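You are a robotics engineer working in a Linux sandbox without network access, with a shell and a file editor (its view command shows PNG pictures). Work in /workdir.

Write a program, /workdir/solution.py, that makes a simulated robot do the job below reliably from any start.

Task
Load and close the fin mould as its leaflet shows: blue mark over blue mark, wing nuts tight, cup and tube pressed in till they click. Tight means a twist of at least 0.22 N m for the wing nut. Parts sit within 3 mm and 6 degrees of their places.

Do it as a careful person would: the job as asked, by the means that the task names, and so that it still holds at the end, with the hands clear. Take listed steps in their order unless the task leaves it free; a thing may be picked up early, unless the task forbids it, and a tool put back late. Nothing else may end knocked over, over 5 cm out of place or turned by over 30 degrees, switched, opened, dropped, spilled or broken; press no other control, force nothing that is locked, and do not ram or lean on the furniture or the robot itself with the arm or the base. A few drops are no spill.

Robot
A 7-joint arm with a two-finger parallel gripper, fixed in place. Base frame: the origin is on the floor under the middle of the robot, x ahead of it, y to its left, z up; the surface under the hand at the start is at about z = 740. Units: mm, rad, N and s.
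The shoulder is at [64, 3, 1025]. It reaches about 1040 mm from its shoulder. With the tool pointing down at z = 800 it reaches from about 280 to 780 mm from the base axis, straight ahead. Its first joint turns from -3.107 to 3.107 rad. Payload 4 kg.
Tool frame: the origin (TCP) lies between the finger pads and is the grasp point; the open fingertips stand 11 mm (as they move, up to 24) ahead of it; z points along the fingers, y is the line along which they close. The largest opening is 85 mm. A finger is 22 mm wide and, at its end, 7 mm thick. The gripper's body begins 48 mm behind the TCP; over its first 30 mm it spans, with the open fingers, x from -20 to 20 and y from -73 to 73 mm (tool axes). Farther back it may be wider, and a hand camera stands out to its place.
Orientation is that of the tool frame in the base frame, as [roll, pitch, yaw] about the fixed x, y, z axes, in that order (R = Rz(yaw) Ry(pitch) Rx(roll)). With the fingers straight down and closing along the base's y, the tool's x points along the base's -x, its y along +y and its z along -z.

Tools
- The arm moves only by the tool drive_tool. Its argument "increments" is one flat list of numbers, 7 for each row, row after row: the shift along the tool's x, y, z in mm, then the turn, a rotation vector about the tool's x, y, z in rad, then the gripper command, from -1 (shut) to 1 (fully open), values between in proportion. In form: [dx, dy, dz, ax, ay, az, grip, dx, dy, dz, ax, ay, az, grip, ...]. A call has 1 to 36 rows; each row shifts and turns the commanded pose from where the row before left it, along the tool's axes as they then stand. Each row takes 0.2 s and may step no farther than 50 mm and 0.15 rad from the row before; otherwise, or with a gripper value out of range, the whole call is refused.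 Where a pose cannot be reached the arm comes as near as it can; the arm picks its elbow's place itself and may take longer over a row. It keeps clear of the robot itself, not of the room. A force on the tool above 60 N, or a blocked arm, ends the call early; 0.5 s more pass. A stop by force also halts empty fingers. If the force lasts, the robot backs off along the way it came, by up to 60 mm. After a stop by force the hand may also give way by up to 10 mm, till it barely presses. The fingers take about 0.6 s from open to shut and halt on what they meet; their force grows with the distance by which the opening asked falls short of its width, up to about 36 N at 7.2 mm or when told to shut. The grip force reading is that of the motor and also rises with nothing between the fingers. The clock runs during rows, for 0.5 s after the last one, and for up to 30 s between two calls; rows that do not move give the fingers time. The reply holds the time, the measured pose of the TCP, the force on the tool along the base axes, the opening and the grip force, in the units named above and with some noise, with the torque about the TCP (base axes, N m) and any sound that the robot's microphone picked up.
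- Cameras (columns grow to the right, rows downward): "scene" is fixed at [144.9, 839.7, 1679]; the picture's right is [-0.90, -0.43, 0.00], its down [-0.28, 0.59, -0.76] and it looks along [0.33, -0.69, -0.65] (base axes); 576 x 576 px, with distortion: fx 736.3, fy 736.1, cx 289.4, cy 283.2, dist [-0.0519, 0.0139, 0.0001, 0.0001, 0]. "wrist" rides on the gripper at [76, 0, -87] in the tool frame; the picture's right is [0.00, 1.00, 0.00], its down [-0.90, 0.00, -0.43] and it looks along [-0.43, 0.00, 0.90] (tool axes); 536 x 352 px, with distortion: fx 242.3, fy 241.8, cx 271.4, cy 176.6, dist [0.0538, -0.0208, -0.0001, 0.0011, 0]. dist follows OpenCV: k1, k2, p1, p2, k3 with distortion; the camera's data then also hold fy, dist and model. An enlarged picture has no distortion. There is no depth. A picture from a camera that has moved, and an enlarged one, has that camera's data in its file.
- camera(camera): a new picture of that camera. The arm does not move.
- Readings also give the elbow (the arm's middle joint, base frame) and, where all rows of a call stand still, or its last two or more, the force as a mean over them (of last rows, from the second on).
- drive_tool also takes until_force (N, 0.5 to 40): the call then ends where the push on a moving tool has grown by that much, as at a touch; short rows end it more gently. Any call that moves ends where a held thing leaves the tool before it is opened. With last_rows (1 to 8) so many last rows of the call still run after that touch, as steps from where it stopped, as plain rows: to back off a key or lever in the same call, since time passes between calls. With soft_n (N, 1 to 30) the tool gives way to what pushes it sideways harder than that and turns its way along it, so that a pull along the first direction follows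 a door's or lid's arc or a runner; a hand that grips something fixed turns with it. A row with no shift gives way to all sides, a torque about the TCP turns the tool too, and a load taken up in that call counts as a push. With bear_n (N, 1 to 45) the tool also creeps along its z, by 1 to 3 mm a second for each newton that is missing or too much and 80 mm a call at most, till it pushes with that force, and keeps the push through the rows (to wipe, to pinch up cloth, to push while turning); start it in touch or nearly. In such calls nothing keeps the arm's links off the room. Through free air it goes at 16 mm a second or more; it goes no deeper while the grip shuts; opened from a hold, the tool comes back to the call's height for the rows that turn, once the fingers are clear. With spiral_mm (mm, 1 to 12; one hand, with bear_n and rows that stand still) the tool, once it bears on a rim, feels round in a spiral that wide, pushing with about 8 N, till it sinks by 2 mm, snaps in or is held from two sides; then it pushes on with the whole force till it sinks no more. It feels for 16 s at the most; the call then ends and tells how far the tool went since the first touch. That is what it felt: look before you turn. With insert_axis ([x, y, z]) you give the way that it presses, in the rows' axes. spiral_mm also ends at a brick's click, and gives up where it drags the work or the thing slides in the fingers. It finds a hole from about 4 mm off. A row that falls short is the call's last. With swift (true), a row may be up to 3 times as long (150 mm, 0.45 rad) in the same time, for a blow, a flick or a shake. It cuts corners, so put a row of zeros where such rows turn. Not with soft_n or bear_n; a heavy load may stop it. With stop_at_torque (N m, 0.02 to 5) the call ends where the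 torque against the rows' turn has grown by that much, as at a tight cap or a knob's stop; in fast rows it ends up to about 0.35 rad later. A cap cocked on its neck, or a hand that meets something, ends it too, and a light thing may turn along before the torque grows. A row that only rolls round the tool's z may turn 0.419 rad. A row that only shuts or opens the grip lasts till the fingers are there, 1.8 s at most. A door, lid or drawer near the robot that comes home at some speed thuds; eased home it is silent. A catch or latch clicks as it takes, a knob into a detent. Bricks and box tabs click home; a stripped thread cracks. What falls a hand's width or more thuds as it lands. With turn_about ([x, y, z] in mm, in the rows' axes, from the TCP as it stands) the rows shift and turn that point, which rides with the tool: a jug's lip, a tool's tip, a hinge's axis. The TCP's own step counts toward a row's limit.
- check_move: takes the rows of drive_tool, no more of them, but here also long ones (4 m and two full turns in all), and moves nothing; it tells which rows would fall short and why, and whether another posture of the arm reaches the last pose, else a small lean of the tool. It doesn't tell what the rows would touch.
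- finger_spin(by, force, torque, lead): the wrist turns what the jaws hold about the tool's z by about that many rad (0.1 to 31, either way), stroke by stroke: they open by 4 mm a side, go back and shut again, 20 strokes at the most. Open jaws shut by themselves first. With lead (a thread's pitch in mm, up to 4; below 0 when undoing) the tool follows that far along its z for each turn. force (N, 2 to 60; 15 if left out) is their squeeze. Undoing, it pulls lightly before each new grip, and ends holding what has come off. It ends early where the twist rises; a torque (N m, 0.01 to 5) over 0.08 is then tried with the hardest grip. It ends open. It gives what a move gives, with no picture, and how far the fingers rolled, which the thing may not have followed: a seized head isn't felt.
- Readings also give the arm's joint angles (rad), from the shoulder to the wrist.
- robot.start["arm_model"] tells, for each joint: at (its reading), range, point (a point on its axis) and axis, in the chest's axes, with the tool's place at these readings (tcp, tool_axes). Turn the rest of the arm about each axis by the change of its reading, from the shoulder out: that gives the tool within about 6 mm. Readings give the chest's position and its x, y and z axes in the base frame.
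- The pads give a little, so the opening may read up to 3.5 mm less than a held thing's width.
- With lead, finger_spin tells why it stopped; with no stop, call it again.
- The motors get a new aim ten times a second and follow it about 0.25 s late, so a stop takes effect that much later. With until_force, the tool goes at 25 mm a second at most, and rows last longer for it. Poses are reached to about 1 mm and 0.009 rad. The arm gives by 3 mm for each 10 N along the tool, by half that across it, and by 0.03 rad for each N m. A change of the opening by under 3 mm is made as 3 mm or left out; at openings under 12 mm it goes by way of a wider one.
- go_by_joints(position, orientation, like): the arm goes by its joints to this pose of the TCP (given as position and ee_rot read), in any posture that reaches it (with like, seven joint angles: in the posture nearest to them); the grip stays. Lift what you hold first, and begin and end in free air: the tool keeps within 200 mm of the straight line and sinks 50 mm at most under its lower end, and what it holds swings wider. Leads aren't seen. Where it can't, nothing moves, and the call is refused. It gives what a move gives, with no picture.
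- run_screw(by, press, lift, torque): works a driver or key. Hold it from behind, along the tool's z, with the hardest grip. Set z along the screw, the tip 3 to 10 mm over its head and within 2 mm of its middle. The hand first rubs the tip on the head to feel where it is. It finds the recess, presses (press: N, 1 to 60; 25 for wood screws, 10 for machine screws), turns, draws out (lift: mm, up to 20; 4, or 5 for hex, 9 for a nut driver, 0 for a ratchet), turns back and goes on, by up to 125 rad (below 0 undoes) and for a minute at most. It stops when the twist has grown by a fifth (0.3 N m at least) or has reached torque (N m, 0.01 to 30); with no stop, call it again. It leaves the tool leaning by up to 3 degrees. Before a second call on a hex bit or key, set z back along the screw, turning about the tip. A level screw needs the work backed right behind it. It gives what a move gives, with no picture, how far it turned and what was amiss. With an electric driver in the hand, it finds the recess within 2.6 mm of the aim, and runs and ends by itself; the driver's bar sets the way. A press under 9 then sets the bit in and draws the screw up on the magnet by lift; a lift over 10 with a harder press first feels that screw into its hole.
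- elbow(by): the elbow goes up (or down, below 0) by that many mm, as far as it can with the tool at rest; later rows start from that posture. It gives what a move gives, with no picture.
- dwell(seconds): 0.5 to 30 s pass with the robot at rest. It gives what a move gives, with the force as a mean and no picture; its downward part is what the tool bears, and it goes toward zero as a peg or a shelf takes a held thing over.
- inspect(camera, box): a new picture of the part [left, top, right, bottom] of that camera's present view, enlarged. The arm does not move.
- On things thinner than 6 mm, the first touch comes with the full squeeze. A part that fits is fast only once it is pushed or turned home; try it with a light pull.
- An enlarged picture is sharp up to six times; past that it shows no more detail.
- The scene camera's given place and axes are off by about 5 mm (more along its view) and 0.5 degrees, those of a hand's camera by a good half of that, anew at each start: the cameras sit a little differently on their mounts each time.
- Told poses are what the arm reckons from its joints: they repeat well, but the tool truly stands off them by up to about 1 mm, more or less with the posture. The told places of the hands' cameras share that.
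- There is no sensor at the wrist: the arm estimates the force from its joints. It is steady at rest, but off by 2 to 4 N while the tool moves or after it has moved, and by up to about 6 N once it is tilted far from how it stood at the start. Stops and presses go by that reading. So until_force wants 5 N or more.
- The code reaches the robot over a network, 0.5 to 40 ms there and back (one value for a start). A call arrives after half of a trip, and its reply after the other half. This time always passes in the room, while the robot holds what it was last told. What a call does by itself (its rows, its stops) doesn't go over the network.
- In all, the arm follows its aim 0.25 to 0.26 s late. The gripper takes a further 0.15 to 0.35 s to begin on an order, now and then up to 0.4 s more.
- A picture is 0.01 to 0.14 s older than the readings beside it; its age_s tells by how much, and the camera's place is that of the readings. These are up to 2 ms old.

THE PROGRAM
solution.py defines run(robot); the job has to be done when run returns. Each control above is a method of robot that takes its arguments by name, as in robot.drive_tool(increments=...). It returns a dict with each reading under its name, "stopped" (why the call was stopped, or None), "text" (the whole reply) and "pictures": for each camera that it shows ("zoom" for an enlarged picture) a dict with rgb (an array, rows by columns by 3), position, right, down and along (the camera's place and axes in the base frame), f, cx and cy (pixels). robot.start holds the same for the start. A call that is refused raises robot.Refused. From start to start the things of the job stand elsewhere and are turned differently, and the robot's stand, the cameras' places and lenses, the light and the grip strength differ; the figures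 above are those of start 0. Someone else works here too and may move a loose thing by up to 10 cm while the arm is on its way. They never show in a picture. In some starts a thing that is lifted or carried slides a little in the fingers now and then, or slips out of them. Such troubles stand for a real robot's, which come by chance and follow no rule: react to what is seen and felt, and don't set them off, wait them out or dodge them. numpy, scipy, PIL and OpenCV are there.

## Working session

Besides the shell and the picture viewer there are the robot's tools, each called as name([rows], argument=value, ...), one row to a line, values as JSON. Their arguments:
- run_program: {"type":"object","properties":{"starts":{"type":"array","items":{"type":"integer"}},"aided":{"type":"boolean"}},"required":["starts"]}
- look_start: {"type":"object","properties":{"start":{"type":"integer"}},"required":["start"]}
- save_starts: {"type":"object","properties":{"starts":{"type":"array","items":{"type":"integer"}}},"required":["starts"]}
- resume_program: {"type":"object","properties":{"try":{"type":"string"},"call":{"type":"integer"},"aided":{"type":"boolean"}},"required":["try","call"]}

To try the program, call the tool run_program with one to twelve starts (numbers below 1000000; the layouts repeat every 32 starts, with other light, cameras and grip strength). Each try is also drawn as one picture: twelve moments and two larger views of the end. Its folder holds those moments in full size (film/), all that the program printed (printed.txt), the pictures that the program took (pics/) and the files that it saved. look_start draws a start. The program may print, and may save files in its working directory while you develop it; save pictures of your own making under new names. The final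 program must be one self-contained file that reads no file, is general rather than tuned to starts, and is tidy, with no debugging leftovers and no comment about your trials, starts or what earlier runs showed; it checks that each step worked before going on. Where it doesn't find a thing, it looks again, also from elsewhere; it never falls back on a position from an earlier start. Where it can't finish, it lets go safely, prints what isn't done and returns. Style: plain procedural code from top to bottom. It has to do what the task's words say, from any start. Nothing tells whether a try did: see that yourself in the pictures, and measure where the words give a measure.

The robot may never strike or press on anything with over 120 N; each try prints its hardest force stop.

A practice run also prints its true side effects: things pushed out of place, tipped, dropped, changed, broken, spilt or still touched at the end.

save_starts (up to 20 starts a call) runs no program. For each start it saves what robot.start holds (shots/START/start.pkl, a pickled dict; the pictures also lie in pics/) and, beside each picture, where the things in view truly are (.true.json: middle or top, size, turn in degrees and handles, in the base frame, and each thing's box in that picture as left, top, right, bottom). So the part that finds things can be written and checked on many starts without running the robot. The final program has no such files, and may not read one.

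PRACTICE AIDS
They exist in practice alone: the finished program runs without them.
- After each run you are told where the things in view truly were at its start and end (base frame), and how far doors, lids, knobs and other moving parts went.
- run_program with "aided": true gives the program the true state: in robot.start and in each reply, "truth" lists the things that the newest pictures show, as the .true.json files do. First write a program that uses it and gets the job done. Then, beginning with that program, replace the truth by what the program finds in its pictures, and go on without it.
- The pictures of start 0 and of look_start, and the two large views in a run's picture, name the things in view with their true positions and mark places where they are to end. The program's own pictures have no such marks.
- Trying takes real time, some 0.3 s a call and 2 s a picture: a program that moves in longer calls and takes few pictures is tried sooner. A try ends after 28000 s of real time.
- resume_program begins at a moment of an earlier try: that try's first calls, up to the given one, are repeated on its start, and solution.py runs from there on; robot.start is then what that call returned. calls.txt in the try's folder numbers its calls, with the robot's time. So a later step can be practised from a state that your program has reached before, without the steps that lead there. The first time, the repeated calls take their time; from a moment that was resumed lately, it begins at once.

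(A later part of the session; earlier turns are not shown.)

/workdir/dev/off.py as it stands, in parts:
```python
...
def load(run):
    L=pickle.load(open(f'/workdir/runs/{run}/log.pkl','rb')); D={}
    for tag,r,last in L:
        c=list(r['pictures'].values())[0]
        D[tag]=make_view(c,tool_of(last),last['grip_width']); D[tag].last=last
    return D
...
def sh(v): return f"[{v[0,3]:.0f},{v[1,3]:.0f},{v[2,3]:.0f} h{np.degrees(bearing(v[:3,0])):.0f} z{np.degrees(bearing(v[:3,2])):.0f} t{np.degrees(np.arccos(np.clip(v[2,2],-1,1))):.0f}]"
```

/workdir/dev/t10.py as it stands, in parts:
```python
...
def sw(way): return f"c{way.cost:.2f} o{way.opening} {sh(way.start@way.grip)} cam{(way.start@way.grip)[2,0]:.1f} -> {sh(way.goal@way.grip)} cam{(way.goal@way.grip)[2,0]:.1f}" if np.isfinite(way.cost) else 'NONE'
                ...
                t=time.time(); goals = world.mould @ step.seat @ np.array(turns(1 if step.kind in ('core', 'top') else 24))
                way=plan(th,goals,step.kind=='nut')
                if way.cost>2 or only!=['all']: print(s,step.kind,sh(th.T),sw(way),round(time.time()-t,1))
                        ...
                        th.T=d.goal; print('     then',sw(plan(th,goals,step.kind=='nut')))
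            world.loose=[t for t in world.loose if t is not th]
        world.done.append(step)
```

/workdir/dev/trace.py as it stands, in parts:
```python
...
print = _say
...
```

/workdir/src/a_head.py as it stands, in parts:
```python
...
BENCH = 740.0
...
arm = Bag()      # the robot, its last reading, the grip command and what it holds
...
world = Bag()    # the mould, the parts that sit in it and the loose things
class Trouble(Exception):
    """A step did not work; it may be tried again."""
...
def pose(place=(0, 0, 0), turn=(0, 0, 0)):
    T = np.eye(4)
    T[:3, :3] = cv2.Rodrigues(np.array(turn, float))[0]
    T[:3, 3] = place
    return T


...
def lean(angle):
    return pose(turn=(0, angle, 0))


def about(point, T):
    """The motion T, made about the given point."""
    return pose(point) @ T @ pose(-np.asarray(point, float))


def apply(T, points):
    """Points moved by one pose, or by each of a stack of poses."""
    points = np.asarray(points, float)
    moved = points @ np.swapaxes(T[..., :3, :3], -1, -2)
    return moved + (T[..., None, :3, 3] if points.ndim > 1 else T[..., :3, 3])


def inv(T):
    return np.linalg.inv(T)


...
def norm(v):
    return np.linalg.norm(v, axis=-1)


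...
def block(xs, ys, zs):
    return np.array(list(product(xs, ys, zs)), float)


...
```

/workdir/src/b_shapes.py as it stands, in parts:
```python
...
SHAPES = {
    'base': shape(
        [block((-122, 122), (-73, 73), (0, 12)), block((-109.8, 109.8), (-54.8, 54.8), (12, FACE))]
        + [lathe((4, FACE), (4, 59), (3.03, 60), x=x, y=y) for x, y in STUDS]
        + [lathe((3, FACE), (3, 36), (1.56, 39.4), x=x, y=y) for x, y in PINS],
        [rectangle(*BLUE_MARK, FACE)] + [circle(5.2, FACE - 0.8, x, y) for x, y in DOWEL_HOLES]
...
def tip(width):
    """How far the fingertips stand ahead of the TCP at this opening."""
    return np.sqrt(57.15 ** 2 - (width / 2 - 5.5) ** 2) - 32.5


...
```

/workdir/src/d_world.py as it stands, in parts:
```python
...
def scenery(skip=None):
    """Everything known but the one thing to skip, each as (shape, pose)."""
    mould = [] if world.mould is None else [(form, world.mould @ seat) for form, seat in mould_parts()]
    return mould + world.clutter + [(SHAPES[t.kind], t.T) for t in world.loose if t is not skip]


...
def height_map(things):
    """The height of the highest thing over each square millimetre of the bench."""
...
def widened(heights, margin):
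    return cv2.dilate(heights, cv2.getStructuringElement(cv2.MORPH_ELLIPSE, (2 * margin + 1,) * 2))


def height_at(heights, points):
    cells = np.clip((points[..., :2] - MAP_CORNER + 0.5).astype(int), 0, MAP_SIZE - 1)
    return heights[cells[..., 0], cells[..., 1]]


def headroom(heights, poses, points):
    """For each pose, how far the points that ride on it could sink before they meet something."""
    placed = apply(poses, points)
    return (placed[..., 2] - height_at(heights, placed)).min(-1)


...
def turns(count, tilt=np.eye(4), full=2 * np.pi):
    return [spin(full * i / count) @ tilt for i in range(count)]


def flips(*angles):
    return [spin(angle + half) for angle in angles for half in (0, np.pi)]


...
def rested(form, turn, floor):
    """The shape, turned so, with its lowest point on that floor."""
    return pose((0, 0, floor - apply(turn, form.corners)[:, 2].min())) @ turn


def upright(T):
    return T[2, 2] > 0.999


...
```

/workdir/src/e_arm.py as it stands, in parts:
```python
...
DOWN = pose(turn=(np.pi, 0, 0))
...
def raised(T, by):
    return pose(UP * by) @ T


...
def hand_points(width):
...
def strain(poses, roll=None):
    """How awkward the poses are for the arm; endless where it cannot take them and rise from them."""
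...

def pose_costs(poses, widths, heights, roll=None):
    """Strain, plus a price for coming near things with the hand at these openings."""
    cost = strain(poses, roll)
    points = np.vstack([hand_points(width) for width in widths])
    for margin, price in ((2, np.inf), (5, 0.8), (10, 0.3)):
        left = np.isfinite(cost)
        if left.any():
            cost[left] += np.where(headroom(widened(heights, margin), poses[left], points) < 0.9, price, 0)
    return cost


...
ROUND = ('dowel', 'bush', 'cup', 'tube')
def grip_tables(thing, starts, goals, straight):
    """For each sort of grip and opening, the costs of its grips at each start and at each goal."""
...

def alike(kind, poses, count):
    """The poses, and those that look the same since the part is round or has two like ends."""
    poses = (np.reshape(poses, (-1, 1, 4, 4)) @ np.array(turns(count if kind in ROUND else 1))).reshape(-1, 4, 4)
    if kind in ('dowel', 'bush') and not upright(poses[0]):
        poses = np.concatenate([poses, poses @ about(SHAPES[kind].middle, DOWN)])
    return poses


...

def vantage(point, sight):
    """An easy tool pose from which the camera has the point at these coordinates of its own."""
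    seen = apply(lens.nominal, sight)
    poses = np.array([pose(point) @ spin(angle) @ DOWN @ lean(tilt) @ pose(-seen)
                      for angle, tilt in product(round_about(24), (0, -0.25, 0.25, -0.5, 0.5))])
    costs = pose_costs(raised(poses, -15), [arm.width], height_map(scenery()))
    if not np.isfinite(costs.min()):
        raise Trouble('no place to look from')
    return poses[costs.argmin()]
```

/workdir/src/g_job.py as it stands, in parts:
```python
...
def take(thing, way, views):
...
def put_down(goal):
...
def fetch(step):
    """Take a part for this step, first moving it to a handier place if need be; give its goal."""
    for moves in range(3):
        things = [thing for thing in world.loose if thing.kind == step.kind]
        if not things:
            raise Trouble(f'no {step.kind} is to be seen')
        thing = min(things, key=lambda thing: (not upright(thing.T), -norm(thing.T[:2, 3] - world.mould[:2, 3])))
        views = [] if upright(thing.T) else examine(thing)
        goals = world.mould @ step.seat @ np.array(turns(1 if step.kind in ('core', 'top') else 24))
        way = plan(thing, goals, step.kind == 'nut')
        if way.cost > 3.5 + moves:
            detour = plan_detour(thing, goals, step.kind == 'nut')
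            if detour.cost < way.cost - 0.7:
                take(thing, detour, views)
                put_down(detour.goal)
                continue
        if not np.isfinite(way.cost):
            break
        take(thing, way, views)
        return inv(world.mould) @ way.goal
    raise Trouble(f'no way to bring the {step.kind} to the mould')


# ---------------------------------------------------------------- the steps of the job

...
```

```bash
cd /workdir && python3 - <<'EOF'
p='src/e_arm.py'; s=open(p).read()
a=s.index("def alike("); b=s.index("def vantage(")
s=s[:a]+'''def alike(kind, T, count):
    """The pose, and those that look the same since the part is round or has two like ends."""
    poses = T @ np.array(turns(count if kind in ROUND else 1))
    if kind in ('dowel', 'bush') and not upright(T):
        poses = np.concatenate([poses, poses @ about(SHAPES[kind].middle, DOWN)])
    return poses


def plan(thing, goals, straight=False, onward=0.0):
    """The cheapest way to take the thing and bring it to one of the goals, each with its onward cost.

    straight asks for the fingers along the part's axis, with the wrist wound back for screwing.
    """
    starts = alike(thing.kind, thing.T, 24 if upright(thing.T) else 48)
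    best = Bag(cost=np.inf)
    for table in grip_tables(thing, starts, goals, straight):
        places = table.places + np.reshape(onward, (-1, 1))
        total = table.picks.min(0) + places.min(0)
        k = total.argmin()
        if total[k] < best.cost:
            best = Bag(cost=total[k], grip=table.poses[k], width=table.width, opening=table.opening,
                       start=starts[table.picks[:, k].argmin()], goal=goals[places[:, k].argmin()])
    return best


def handy_places(thing, ways):
    """The thing, turned in these ways, on a few spots of free bench at an easy reach."""
    form = SHAPES[thing.kind]
    room = cv2.distanceTransform((height_map(scenery(thing)) <= BENCH).astype(np.uint8), cv2.DIST_L2, 5)
    spots = block(np.arange(430, 660, 15), np.arange(-260, 400, 15), [BENCH])
    worth = np.minimum(height_at(room, spots), form.radius + 70) - 0.03 * norm(spots - thing.T[:3, 3])
    poses = []
    for _ in range(4):
        spot = spots[worth.argmax()]
        if not poses or height_at(room, spot) > form.radius + 15:
            rests = [rested(form, way, BENCH) for way in ways]
            poses += [pose((spot - apply(T, form.middle)) * (1, 1, 0)) @ T for T in rests]
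        worth[norm(spots - spot) < 70] = -np.inf
    return np.array(poses)


def plan_via(thing, places, goals, straight=False):
    """The cheapest way to put the thing at one of the places, from where it is to go on to a goal."""
    starts = np.concatenate([alike(thing.kind, T, 2) for T in places])
    onward = np.full(len(places), 99.0)
    for table in grip_tables(thing, starts, goals, straight):
        onward = np.minimum(onward, (table.picks + table.places.min(0)).reshape(len(places), -1).min(1))
    good = onward < onward.min() + 0.6
    stops = np.concatenate([alike(thing.kind, T, 1 if upright(T) else 24) for T in places[good]])
    return plan(thing, stops, onward=np.repeat(onward[good] + 0.5, len(stops) // good.sum()))


def plan_move(thing, goals, straight, content):
    """A way to a goal; where that costs more than one is content with, maybe one to a handier place first."""
    ways = [plan(thing, goals, straight)]
    standing = handy_places(thing, turns(24))
    if ways[0].cost > content:
        ways.append(plan_via(thing, standing, goals, straight))
    if min(way.cost for way in ways) > content + 1 and not upright(thing.T):
        ways.append(plan_via(thing, handy_places(thing, turns(12, thing.T)), standing[::2]))
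    way = min(ways, key=lambda way: way.cost)
    if way.cost > 50:
        raise Trouble(f'no way to bring the {thing.kind} to the mould')
    way.direct = way is ways[0]
    return way


'''+s[b:]
open(p,'w').write(s)
p='src/g_job.py'; s=open(p).read()
a=s.index("        way = plan(thing, goals, step.kind == 'nut')"); b=s.index("# ---------------------------------------------------------------- the steps of the job")
s=s[:a]+'''        way = plan_move(thing, goals, step.kind == 'nut', 3.2 + moves)
        take(thing, way, views)
        if way.direct:
            return inv(world.mould) @ way.goal
        put_down(way.goal)
    raise Trouble(f'the {step.kind} does not come to lie handily')


'''+s[b:]
s=s.replace("for moves in range(3):","for moves in range(4):")
open(p,'w').write(s)
p='dev/t10.py'; s=open(p).read()
a=s.index("                way=plan(th,goals"); b=s.index("            world.loose=[t for t in world.loose if t is not th]")
s=s[:a]+'''                for moves in range(4):
                    try: way=plan_move(th,goals,step.kind=='nut',3.2+moves)
                    except Trouble as e: print(s,step.kind,sh(th.T),e,'!!!!!!!!'); break
                    if way.cost>2 or only!=['all'] or moves: print('   ' if moves else s,step.kind,sh(th.T),sw(way),'' if way.direct else 'VIA '+sh(way.goal),round(time.time()-t,1))
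                    if way.direct: break
                    th.T=way.goal
'''+s[b:]
open(p,'w').write(s)
EOF
cd dev && (OMP_NUM_THREADS=1 python3 t10.py cup 0 10 > /tmp/a.txt & OMP_NUM_THREADS=1 python3 t10.py cup 10 20 > /tmp/b.txt; wait; cat /tmp/a.txt /tmp/b.txt)
```

```text
0 cup [617,-184,756 h-13 z-13 t90] c2.96 o45.6 [642,-189,768 h-13 z-124 t180] cam0.0 -> [511,-198,768 h17 z-71 t180] cam0.0 VIA [486,-206,756 h17 z17 t90] 9.2
    cup [486,-206,756 h17 z17 t90] c3.41 o45.6 [525,-196,770 h-156 z-170 t135] cam0.7 -> [494,51,824 h156 z-24 t135] cam-0.7  9.5
1 cup [654,-286,756 h-90 z-90 t90] c3.67 o45.6 [650,-322,772 h-82 z66 t147] cam-0.5 -> [562,-248,776 h-135 z-135 t120] cam0.9 VIA [550,-260,740 h-135 z0 t0] 5.9
    cup [550,-260,740 h-135 z0 t0] c0.13 o45.6 [550,-260,778 h-0 z-90 t180] cam0.0 -> [690,100,822 h-4 z-94 t180] cam0.0  6.8
2 cup [738,-231,756 h10 z10 t90] c3.23 o45.6 [762,-227,768 h10 z10 t172] cam0.1 -> [508,-227,768 h40 z40 t172] cam0.1 VIA [490,-243,756 h40 z40 t90] 7.6
    cup [490,-243,756 h40 z40 t90] c3.72 o45.6 [520,-217,767 h-140 z-140 t112] cam0.9 -> [632,68,824 h-0 z-180 t158] cam-0.4  7.8
3 cup [511,-191,756 h-68 z-68 t90] c2.57 o45.6 [525,-227,768 h-68 z112 t135] cam-0.7 -> [484,134,822 h-91 z-91 t135] cam0.7  0.3
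4 cup [616,-9,756 h12 z12 t90] c3.80 o45.6 [640,4,774 h12 z-78 t158] cam-0.0 -> [466,-214,776 h12 z-106 t180] cam0.0 VIA [440,-219,756 h12 z12 t90] 10.7
    cup [440,-219,756 h12 z12 t90] c2.49 o45.6 [477,-211,768 h12 z-168 t135] cam-0.7 -> [493,36,822 h101 z101 t135] cam0.7  11.0
5 cup [452,-293,756 h125 z125 t90] c2.48 o45.6 [430,-261,770 h125 z-55 t135] cam-0.7 -> [656,124,824 h-82 z-82 t135] cam0.7  0.3
6 cup [739,-341,756 h11 z11 t90] c5.90 o34.6 [760,-335,772 h13 z-15 t163] cam0.3 -> [536,-259,772 h41 z41 t165] cam0.3 VIA [520,-273,756 h41 z41 t90] 9.2
    cup [520,-273,756 h41 z41 t90] c2.88 o45.6 [548,-248,768 h-139 z-139 t135] cam0.7 -> [491,105,822 h164 z-16 t135] cam-0.7  9.5
7 cup [518,-242,756 h39 z39 t90] c2.53 o45.6 [548,-218,768 h39 z-141 t135] cam-0.7 -> [487,82,822 h81 z81 t135] cam0.7  0.3
8 cup [678,28,756 h87 z87 t90] c2.83 o45.6 [678,66,772 h81 z-83 t142] cam-0.6 -> [414,222,822 h-86 z-86 t128] cam0.8  0.3
9 cup [740,-146,756 h173 z173 t90] c3.13 o45.6 [702,-142,768 h173 z-7 t135] cam-0.7 -> [649,-150,778 h60 z60 t135] cam0.7 VIA [655,-140,740 h60 z0 t0] 5.5
    cup [655,-140,740 h60 z0 t0] c0.11 o45.6 [655,-140,778 h15 z-75 t180] cam0.0 -> [657,64,822 h18 z-72 t180] cam0.0  6.2
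10 cup [597,-114,756 h-157 z-157 t90] c2.60 o45.6 [561,-131,770 h-164 z30 t135] cam-0.7 -> [545,-22,824 h88 z88 t135] cam0.7  0.6
11 cup [600,-343,756 h-87 z-87 t90] c3.38 o45.6 [597,-377,774 h-81 z61 t153] cam-0.4 -> [492,76,818 h-88 z-88 t112] cam0.9  7.1
12 cup [750,-57,756 h127 z127 t90] c4.13 o45.6 [732,-26,772 h135 z-77 t147] cam-0.5 -> [522,132,820 h-93 z-93 t120] cam0.9  8.8
13 cup [351,-55,756 h-27 z-27 t90] c2.88 o45.6 [385,-72,768 h-27 z153 t135] cam-0.7 -> [459,239,822 h-30 z-30 t135] cam0.7  0.4
14 cup [590,-277,756 h-122 z-122 t90] c2.56 o45.6 [570,-309,768 h-122 z58 t135] cam-0.7 -> [545,135,822 h-108 z-108 t135] cam0.7  0.4
15 cup [467,-81,756 h-155 z-155 t90] c3.14 o45.6 [433,-97,768 h-155 z25 t135] cam-0.7 -> [532,-91,778 h75 z75 t135] cam0.7 VIA [535,-80,740 h75 z0 t0] 4.4
    cup [535,-80,740 h75 z0 t0] c0.12 o45.6 [535,-80,778 h15 z-75 t180] cam0.0 -> [694,114,822 h16 z-74 t180] cam0.0  5.1
16 cup [509,-248,756 h96 z96 t90] c3.09 o45.6 [505,-210,768 h96 z-84 t135] cam-0.7 -> [499,-255,778 h60 z60 t135] cam0.7 VIA [505,-245,740 h60 z0 t0] 5.7
    cup [505,-245,740 h60 z0 t0] c0.11 o45.6 [505,-245,778 h0 z-90 t180] cam0.0 -> [669,128,822 h30 z-60 t180] cam0.0  6.5
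17 cup [784,-103,756 h17 z17 t90] c3.24 o45.6 [805,-92,772 h19 z-46 t163] cam0.1 -> [611,-106,773 h77 z77 t172] cam0.1 VIA [606,-129,756 h77 z77 t90] 6.7
    cup [606,-129,756 h77 z77 t90] c3.00 o45.6 [614,-93,768 h77 z-103 t135] cam-0.7 -> [589,-240,778 h60 z60 t135] cam0.7 VIA [595,-230,740 h60 z0 t0] 12.2
    cup [595,-230,740 h60 z0 t0] c0.12 o45.6 [595,-230,778 h0 z-90 t180] cam0.0 -> [707,140,822 h19 z-71 t180] cam0.0  12.9
18 cup [745,-184,756 h90 z90 t90] no way to bring the cup to the mould !!!!!!!!
19 cup [523,-178,756 h-39 z-39 t90] c3.45 o45.6 [549,-202,770 h-35 z128 t149] cam-0.5 -> [545,-85,774 h-135 z-135 t120] cam0.9 VIA [535,-95,740 h-135 z0 t0] 9.0
    cup [535,-95,740 h-135 z0 t0] c0.14 o45.6 [535,-95,778 h15 z-75 t180] cam0.0 -> [431,72,822 h75 z-15 t180] cam0.0  10.4
```

```bash
cd /workdir && python3 - <<'EOF'
import json,glob,cv2,numpy as np
ims=[]
for s in range(20):
    im=cv2.imread(f'shots/{s}/pics/000_scene.png')
    t=[t for t in json.load(open(f'shots/{s}/pics/000_scene.true.json'))['things'] if 'cup' in t['name']]
    if not t: ims.append(np.zeros((300,300,3),np.uint8)); continue
    b=t[0]['box']; c=int((b[0]+b[2])/2),int((b[1]+b[3])/2)
    im=cv2.copyMakeBorder(im,60,60,60,60,0)[c[1]+10:c[1]+110,c[0]+10:c[0]+110]
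    im=cv2.resize(im,(300,300),interpolation=cv2.INTER_CUBIC); cv2.putText(im,str(s),(5,25),0,.8,(0,255,255),2); ims.append(im)
cv2.imwrite('v/a.png',np.vstack([np.hstack(ims[i*5:i*5+5]) for i in range(4)]))
EOF
```

```text
(no output)
```

View /workdir/v/a.png

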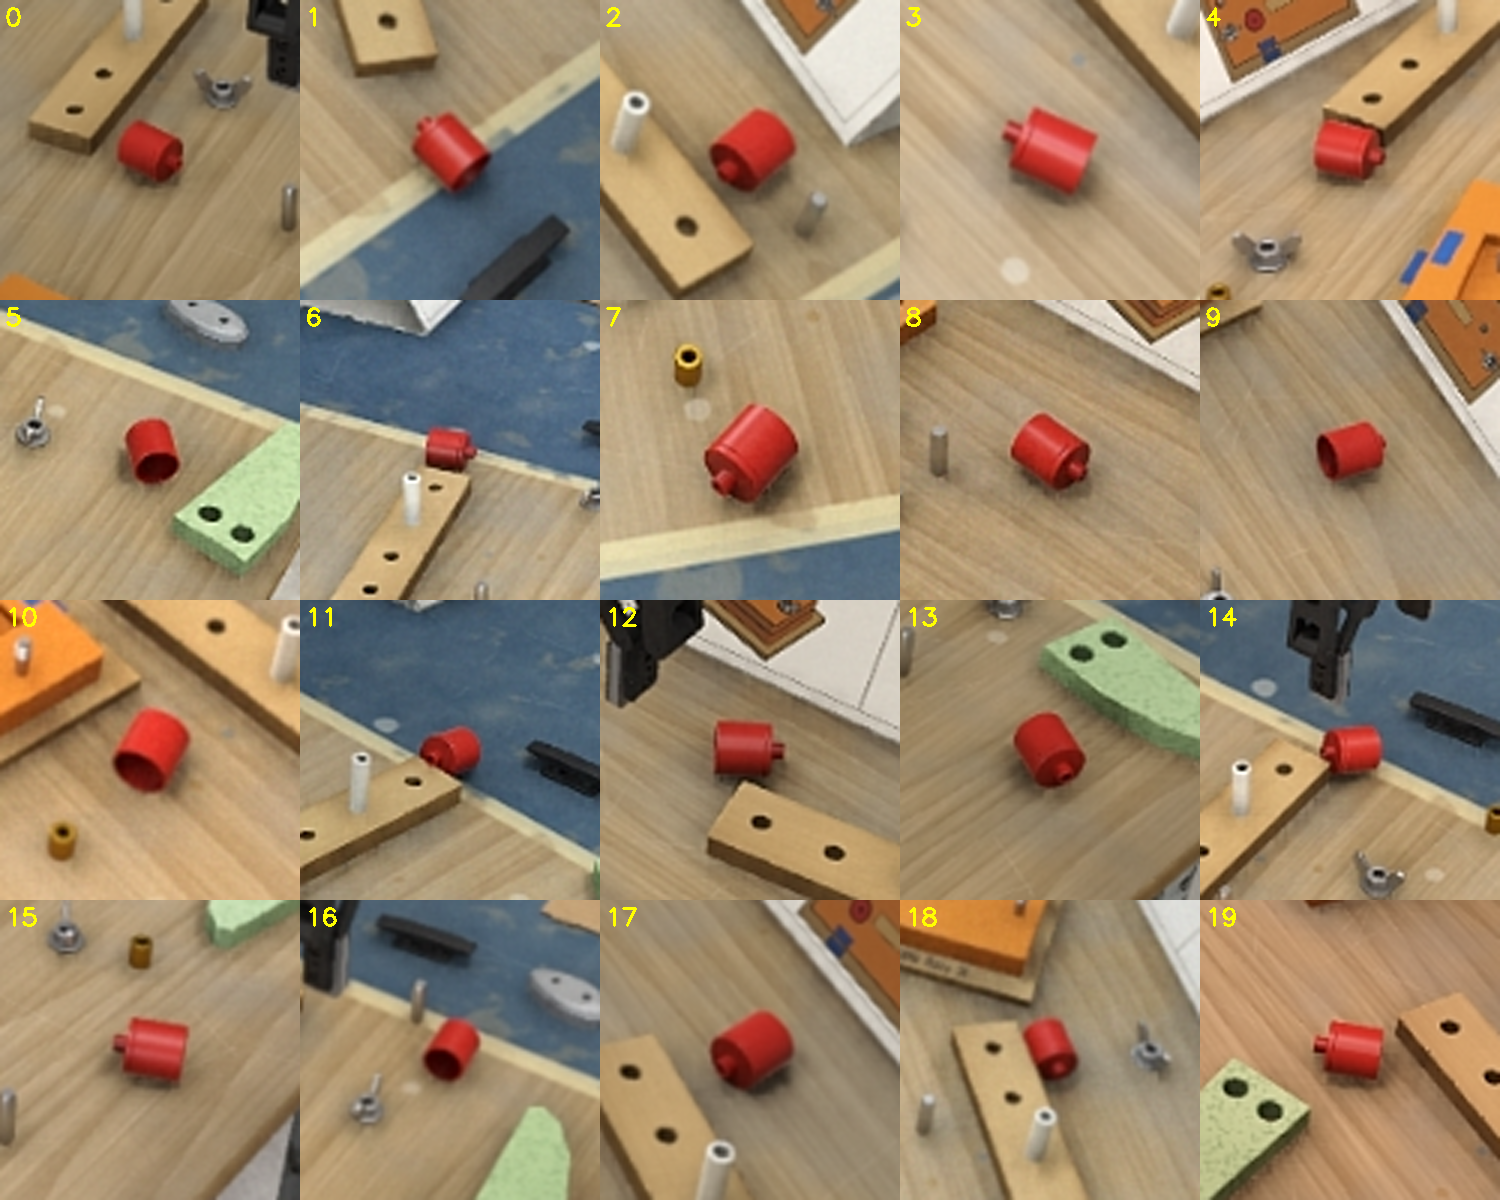

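```bash
cd /workdir && python3 - <<'EOF'
p='src/e_arm.py'; s=open(p).read()
a=s.index("def pose_costs("); b=s.index("def alike(")
s=s[:a]+'''def danger_maps(things):
    """Height maps with growing margins, each with the price of coming into it."""
    heights = height_map(things)
    return [(widened(heights, margin), price) for margin, price in ((2, np.inf), (5, 0.8), (10, 0.3))]


def pose_costs(poses, widths, maps, roll=None):
    """Strain, plus a price for coming near things with the hand at these openings."""
    cost = strain(poses, roll)
    points = np.vstack([hand_points(width) for width in widths])
    for some, (heights, price) in [(points[::15], maps[0])] + [(points, entry) for entry in maps]:
        left = np.isfinite(cost)
        if left.any():
            cost[left] += np.where(headroom(heights, poses[left], some) < 0.9, price, 0)
    return cost


def grip_choices(point, width, ways, pads, price=0.0):
    """Tool poses in a part's frame that put the point at each (across, depth) of the pads, at every tilt."""
    choices = [(pose(point) @ way @ DOWN @ lean(tilt) @ pose((-across, 0, depth - tip(width))),
                price + 0.08 * abs(across) + 1.2 / depth)
               for way, tilt, (across, depth) in product(ways, np.radians(np.arange(-105, 106, 7.5)), pads)]
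    return Bag(width=width, poses=np.array([T for T, _ in choices]), prices=np.array([p for _, p in choices]))


def end_to_end(length, depth):
    """Grips on the two ends of a lying round part."""
    ways = [pose(turn=(side * np.pi / 2, 0, 0)) for side in (-1, 1)]
    grips = grip_choices((0, 0, length / 2), length, ways, [(0, depth)], 2.0)
    return Bag(width=length, poses=grips.poses[14::29], prices=grips.prices[14::29])


SHALLOW = [(0, 4), (-5, 4), (5, 4), (-8, 3), (8, 3)]
DEEP = [(0, 12), (0, 7), (-5, 7), (5, 7)]
GRIPS = {
    'dowel': [grip_choices((0, 0, 29), 10, turns(1), DEEP + SHALLOW), end_to_end(36, 3)],
    'bush': [grip_choices((0, 0, z), 14, turns(1), SHALLOW, price) for z, price in ((13.5, 0), (9, 0.3))]
    + [end_to_end(17, 5)],
    'core': [grip_choices((x, 0, 13.5), 56, turns(2), SHALLOW, price) for x, price in ((28, 0), (12, 0.5))],
    'top': [grip_choices((2, 0, 36), 18, turns(2), DEEP)],
    'nut': [grip_choices((0, 0, 8.5), 15, turns(2), SHALLOW),
            grip_choices((0, 0, 15), 42, flips(np.pi / 2), DEEP + SHALLOW, 1.0)],
    'cup': [grip_choices((0, 0, 26), 31.6, turns(1), DEEP + SHALLOW[:1]), end_to_end(40, 11)],
    'tube': [grip_choices((0, 0, z), 13, turns(1), DEEP + SHALLOW, price) for z, price in ((40, 0), (45, 0.2))]
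    + [end_to_end(50, 4)],
}
ROUND = ('dowel', 'bush', 'cup', 'tube')


def grip_tables(thing, starts, goals, straight):
    """For each sort of grip and opening, the costs of its grips at each start and at each goal."""
    for grips in GRIPS[thing.kind][:1 if straight else None]:
        able = np.isfinite(strain(starts[:, None] @ grips.poses)).any(0)
        able &= (grips.poses[:, 2, 2] < -0.9999) | (not straight)
        tools = goals[:, None] @ grips.poses[able]
        places = pose_costs(tools, (grips.width, grips.width + 8), thing.there, 2.0 if straight else None)
        places += grips.prices[able] + np.maximum(0, -0.6 * tools[..., 2, 0])
        useful = np.isfinite(places).any(0)
        poses = grips.poses[able][useful]
        for gap, price in ((14, 0), (7, 0.6), (3, 1.5)) if useful.any() else ():
            picks = pose_costs(starts[:, None] @ poses, (grips.width, grips.width + gap), thing.here) + price
            yield Bag(poses=poses, width=grips.width, opening=grips.width + gap, picks=picks, places=places[:, useful])


'''+s[b:]
s=s.replace('''    ways = [plan(thing, goals, straight)]
    standing''','''    form = SHAPES[thing.kind]
    thing.here = thing.there = danger_maps(scenery(thing))
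    if thing.kind in ('top', 'nut'):
        thing.here = danger_maps(scenery(thing) + [(Bag(solids=form.solids[:1], planes=form.planes[:1]), thing.T)])
    ways = [plan(thing, goals, straight)]
    standing''')
s=s.replace("costs = pose_costs(raised(poses, -15), [arm.width], height_map(scenery()))","costs = pose_costs(raised(poses, -15), [arm.width], danger_maps(scenery()))")
open(p,'w').write(s)
EOF
cd dev && (OMP_NUM_THREADS=1 python3 t10.py all 0 10 > /tmp/a.txt & OMP_NUM_THREADS=1 python3 t10.py all 10 20 > /tmp/b.txt; wait; cat /tmp/a.txt /tmp/b.txt | cut -c1-190)
```

```text
0 bush [785,-183,740 h-48 z0 t0] c2.45 o28 [787,-183,776 h12 z12 t165] cam0.3 -> [513,66,802 h81 z81 t165] cam0.3  0.2
0 nut [792,-377,740 h68 z0 t0] c3.79 o56 [786,-375,769 h-22 z-22 t158] cam0.4 -> [520,-239,769 h-90 z-90 t158] cam0.4 VIA [520,-245,740 h0 z0 t0] 0.8
    nut [520,-245,740 h0 z0 t0] c1.44 o29 [520,-245,769 h0 z-90 t180] cam0.0 -> [463,52,821 h126 z36 t180] cam0.0  0.9
0 cup [617,-184,756 h-13 z-13 t90] c2.96 o45.6 [642,-189,768 h-13 z-124 t180] cam0.0 -> [511,-198,768 h17 z-71 t180] cam0.0 VIA [486,-206,756 h17 z17 t90] 7.7
    cup [486,-206,756 h17 z17 t90] c3.41 o45.6 [525,-196,770 h-156 z-170 t135] cam0.7 -> [494,51,824 h156 z-24 t135] cam-0.7  7.8
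1 cup [654,-286,756 h-90 z-90 t90] c3.67 o45.6 [650,-322,772 h-82 z66 t147] cam-0.5 -> [562,-248,776 h-135 z-135 t120] cam0.9 VIA [550,-260,740 h-135 z0 t0] 5.4
    cup [550,-260,740 h-135 z0 t0] c0.13 o45.6 [550,-260,778 h-0 z-90 t180] cam0.0 -> [690,100,822 h-4 z-94 t180] cam0.0  6.3
2 bush [744,25,740 h-168 z0 t0] c2.06 o28 [744,25,774 h-138 z132 t180] cam0.0 -> [618,74,800 h60 z-30 t180] cam0.0  0.3
2 cup [738,-231,756 h10 z10 t90] c3.23 o45.6 [762,-227,768 h10 z10 t172] cam0.1 -> [508,-227,768 h40 z40 t172] cam0.1 VIA [490,-243,756 h40 z40 t90] 8.3
    cup [490,-243,756 h40 z40 t90] c3.72 o45.6 [520,-217,767 h-140 z-140 t112] cam0.9 -> [632,68,824 h-0 z-180 t158] cam-0.4  8.4
3 nut [353,-1,740 h27 z0 t0] c2.98 o29 [351,-2,770 h27 z-153 t172] cam-0.1 -> [429,368,770 h75 z-105 t172] cam-0.1 VIA [430,370,740 h75 z0 t0] 2.7
    nut [430,370,740 h75 z0 t0] c1.47 o29 [430,370,769 h75 z-15 t180] cam0.0 -> [481,-22,821 h119 z29 t180] cam0.0  2.8
3 cup [511,-191,756 h-68 z-68 t90] c2.57 o45.6 [525,-227,768 h-68 z112 t135] cam-0.7 -> [484,134,822 h-91 z-91 t135] cam0.7  0.1
4 cup [616,-9,756 h12 z12 t90] c3.80 o45.6 [640,4,774 h12 z-78 t158] cam-0.0 -> [466,-214,776 h12 z-106 t180] cam0.0 VIA [440,-219,756 h12 z12 t90] 8.8
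    cup [440,-219,756 h12 z12 t90] c2.49 o45.6 [477,-211,768 h12 z-168 t135] cam-0.7 -> [493,36,822 h101 z101 t135] cam0.7  8.9
5 cup [452,-293,756 h125 z125 t90] c2.48 o45.6 [430,-261,770 h125 z-55 t135] cam-0.7 -> [656,124,824 h-82 z-82 t135] cam0.7  0.2
6 nut [800,-19,740 h2 z0 t0] c3.17 o29 [802,-19,770 h2 z2 t172] cam0.1 -> [627,-245,770 h0 z-0 t172] cam0.1 VIA [625,-245,740 h0 z0 t0] 0.7
    nut [625,-245,740 h0 z0 t0] c1.42 o29 [625,-245,769 h0 z-90 t180] cam0.0 -> [641,62,821 h119 z29 t180] cam0.0  0.8
6 cup [739,-341,756 h11 z11 t90] c5.42 o54 [758,-331,766 h-79 z-79 t150] cam0.5 -> [535,-185,768 h11 z-23 t180] cam0.0 VIA [539,-205,756 h11 z101 t90] 7.7
    cup [539,-205,756 h11 z101 t90] c3.02 o45.6 [533,-165,770 h-72 z-86 t135] cam0.7 -> [489,106,824 h164 z-16 t135] cam-0.7  7.8
7 cup [518,-242,756 h39 z39 t90] c2.53 o45.6 [548,-218,768 h39 z-141 t135] cam-0.7 -> [487,82,822 h81 z81 t135] cam0.7  0.2
8 cup [678,28,756 h87 z87 t90] c2.83 o45.6 [678,66,772 h81 z-83 t142] cam-0.6 -> [414,222,822 h-86 z-86 t128] cam0.8  0.2
9 cup [740,-146,756 h173 z173 t90] c3.13 o45.6 [702,-142,768 h173 z-7 t135] cam-0.7 -> [649,-150,778 h60 z60 t135] cam0.7 VIA [655,-140,740 h60 z0 t0] 4.7
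    cup [655,-140,740 h60 z0 t0] c0.11 o45.6 [655,-140,778 h15 z-75 t180] cam0.0 -> [657,64,822 h18 z-72 t180] cam0.0  5.2
10 cup [597,-114,756 h-157 z-157 t90] c2.60 o45.6 [561,-131,770 h-164 z30 t135] cam-0.7 -> [545,-22,824 h88 z88 t135] cam0.7  0.2
11 cup [600,-343,756 h-87 z-87 t90] c3.38 o45.6 [597,-377,774 h-81 z61 t153] cam-0.4 -> [492,76,818 h-88 z-88 t112] cam0.9  6.5
12 cup [750,-57,756 h127 z127 t90] c4.13 o45.6 [732,-26,772 h135 z-77 t147] cam-0.5 -> [522,132,820 h-93 z-93 t120] cam0.9  10.1
13 bush [751,-67,740 h78 z0 t0] c2.05 o28 [751,-67,774 h138 z48 t180] cam0.0 -> [478,252,800 h60 z-30 t180] cam0.0  0.2
13 cup [351,-55,756 h-27 z-27 t90] c2.88 o45.6 [385,-72,768 h-27 z153 t135] cam-0.7 -> [459,239,822 h-30 z-30 t135] cam0.7  0.1
14 bush [345,-136,740 h95 z0 t0] c2.69 o28 [344,-138,776 h65 z-115 t165] cam-0.3 -> [534,122,802 h42 z-138 t165] cam-0.3  0.1
14 cup [590,-277,756 h-122 z-122 t90] c2.56 o45.6 [570,-309,768 h-122 z58 t135] cam-0.7 -> [545,135,822 h-108 z-108 t135] cam0.7  0.2
15 cup [467,-81,756 h-155 z-155 t90] c3.14 o45.6 [433,-97,768 h-155 z25 t135] cam-0.7 -> [532,-91,778 h75 z75 t135] cam0.7 VIA [535,-80,740 h75 z0 t0] 4.0
    cup [535,-80,740 h75 z0 t0] c0.12 o45.6 [535,-80,778 h15 z-75 t180] cam0.0 -> [694,114,822 h16 z-74 t180] cam0.0  4.4
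16 cup [509,-248,756 h96 z96 t90] c3.09 o45.6 [505,-210,768 h96 z-84 t135] cam-0.7 -> [499,-255,778 h60 z60 t135] cam0.7 VIA [505,-245,740 h60 z0 t0] 4.7
    cup [505,-245,740 h60 z0 t0] c0.11 o45.6 [505,-245,778 h0 z-90 t180] cam0.0 -> [669,128,822 h30 z-60 t180] cam0.0  5.3
17 cup [784,-103,756 h17 z17 t90] c3.24 o45.6 [805,-92,772 h19 z-46 t163] cam0.1 -> [611,-106,773 h77 z77 t172] cam0.1 VIA [606,-129,756 h77 z77 t90] 5.8
    cup [606,-129,756 h77 z77 t90] c3.00 o45.6 [614,-93,768 h77 z-103 t135] cam-0.7 -> [589,-240,778 h60 z60 t135] cam0.7 VIA [595,-230,740 h60 z0 t0] 10.2
    cup [595,-230,740 h60 z0 t0] c0.12 o45.6 [595,-230,778 h0 z-90 t180] cam0.0 -> [707,140,822 h19 z-71 t180] cam0.0  10.7
18 nut [820,-166,740 h-82 z0 t0] c3.86 o56 [816,-167,770 h8 z8 t165] cam0.3 -> [579,-241,770 h-75 z-75 t165] cam0.3 VIA [580,-245,740 h-165 z0 t0] 1.5
    nut [580,-245,740 h-165 z0 t0] c1.81 o29 [580,-245,769 h15 z-75 t180] cam0.0 -> [757,-39,821 h105 z15 t180] cam0.0  1.7
18 cup [745,-184,756 h90 z90 t90] c6.08 o54 [743,-164,768 h-0 z-0 t172] cam0.1 -> [505,-185,768 h-0 z-34 t180] cam0.0 VIA [505,-205,756 h-0 z90 t90] 10.0
    cup [505,-205,756 h-0 z90 t90] c2.56 o45.6 [505,-167,768 h90 z-90 t135] cam-0.7 -> [622,39,822 h-30 z-30 t135] cam0.7  10.1
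19 nut [659,-378,740 h81 z0 t0] c3.25 o56 [657,-378,770 h-9 z-9 t172] cam0.1 -> [639,-79,770 h-45 z-45 t172] cam0.1 VIA [640,-80,740 h45 z0 t0] 2.6
    nut [640,-80,740 h45 z0 t0] c1.47 o29 [640,-80,769 h45 z-45 t180] cam0.0 -> [419,29,821 h120 z30 t180] cam0.0  2.7
19 cup [523,-178,756 h-39 z-39 t90] c3.45 o45.6 [549,-202,770 h-35 z128 t149] cam-0.5 -> [545,-85,774 h-135 z-135 t120] cam0.9 VIA [535,-95,740 h-135 z0 t0] 6.1
    cup [535,-95,740 h-135 z0 t0] c0.14 o45.6 [535,-95,778 h15 z-75 t180] cam0.0 -> [431,72,822 h75 z-15 t180] cam0.0  6.9
```

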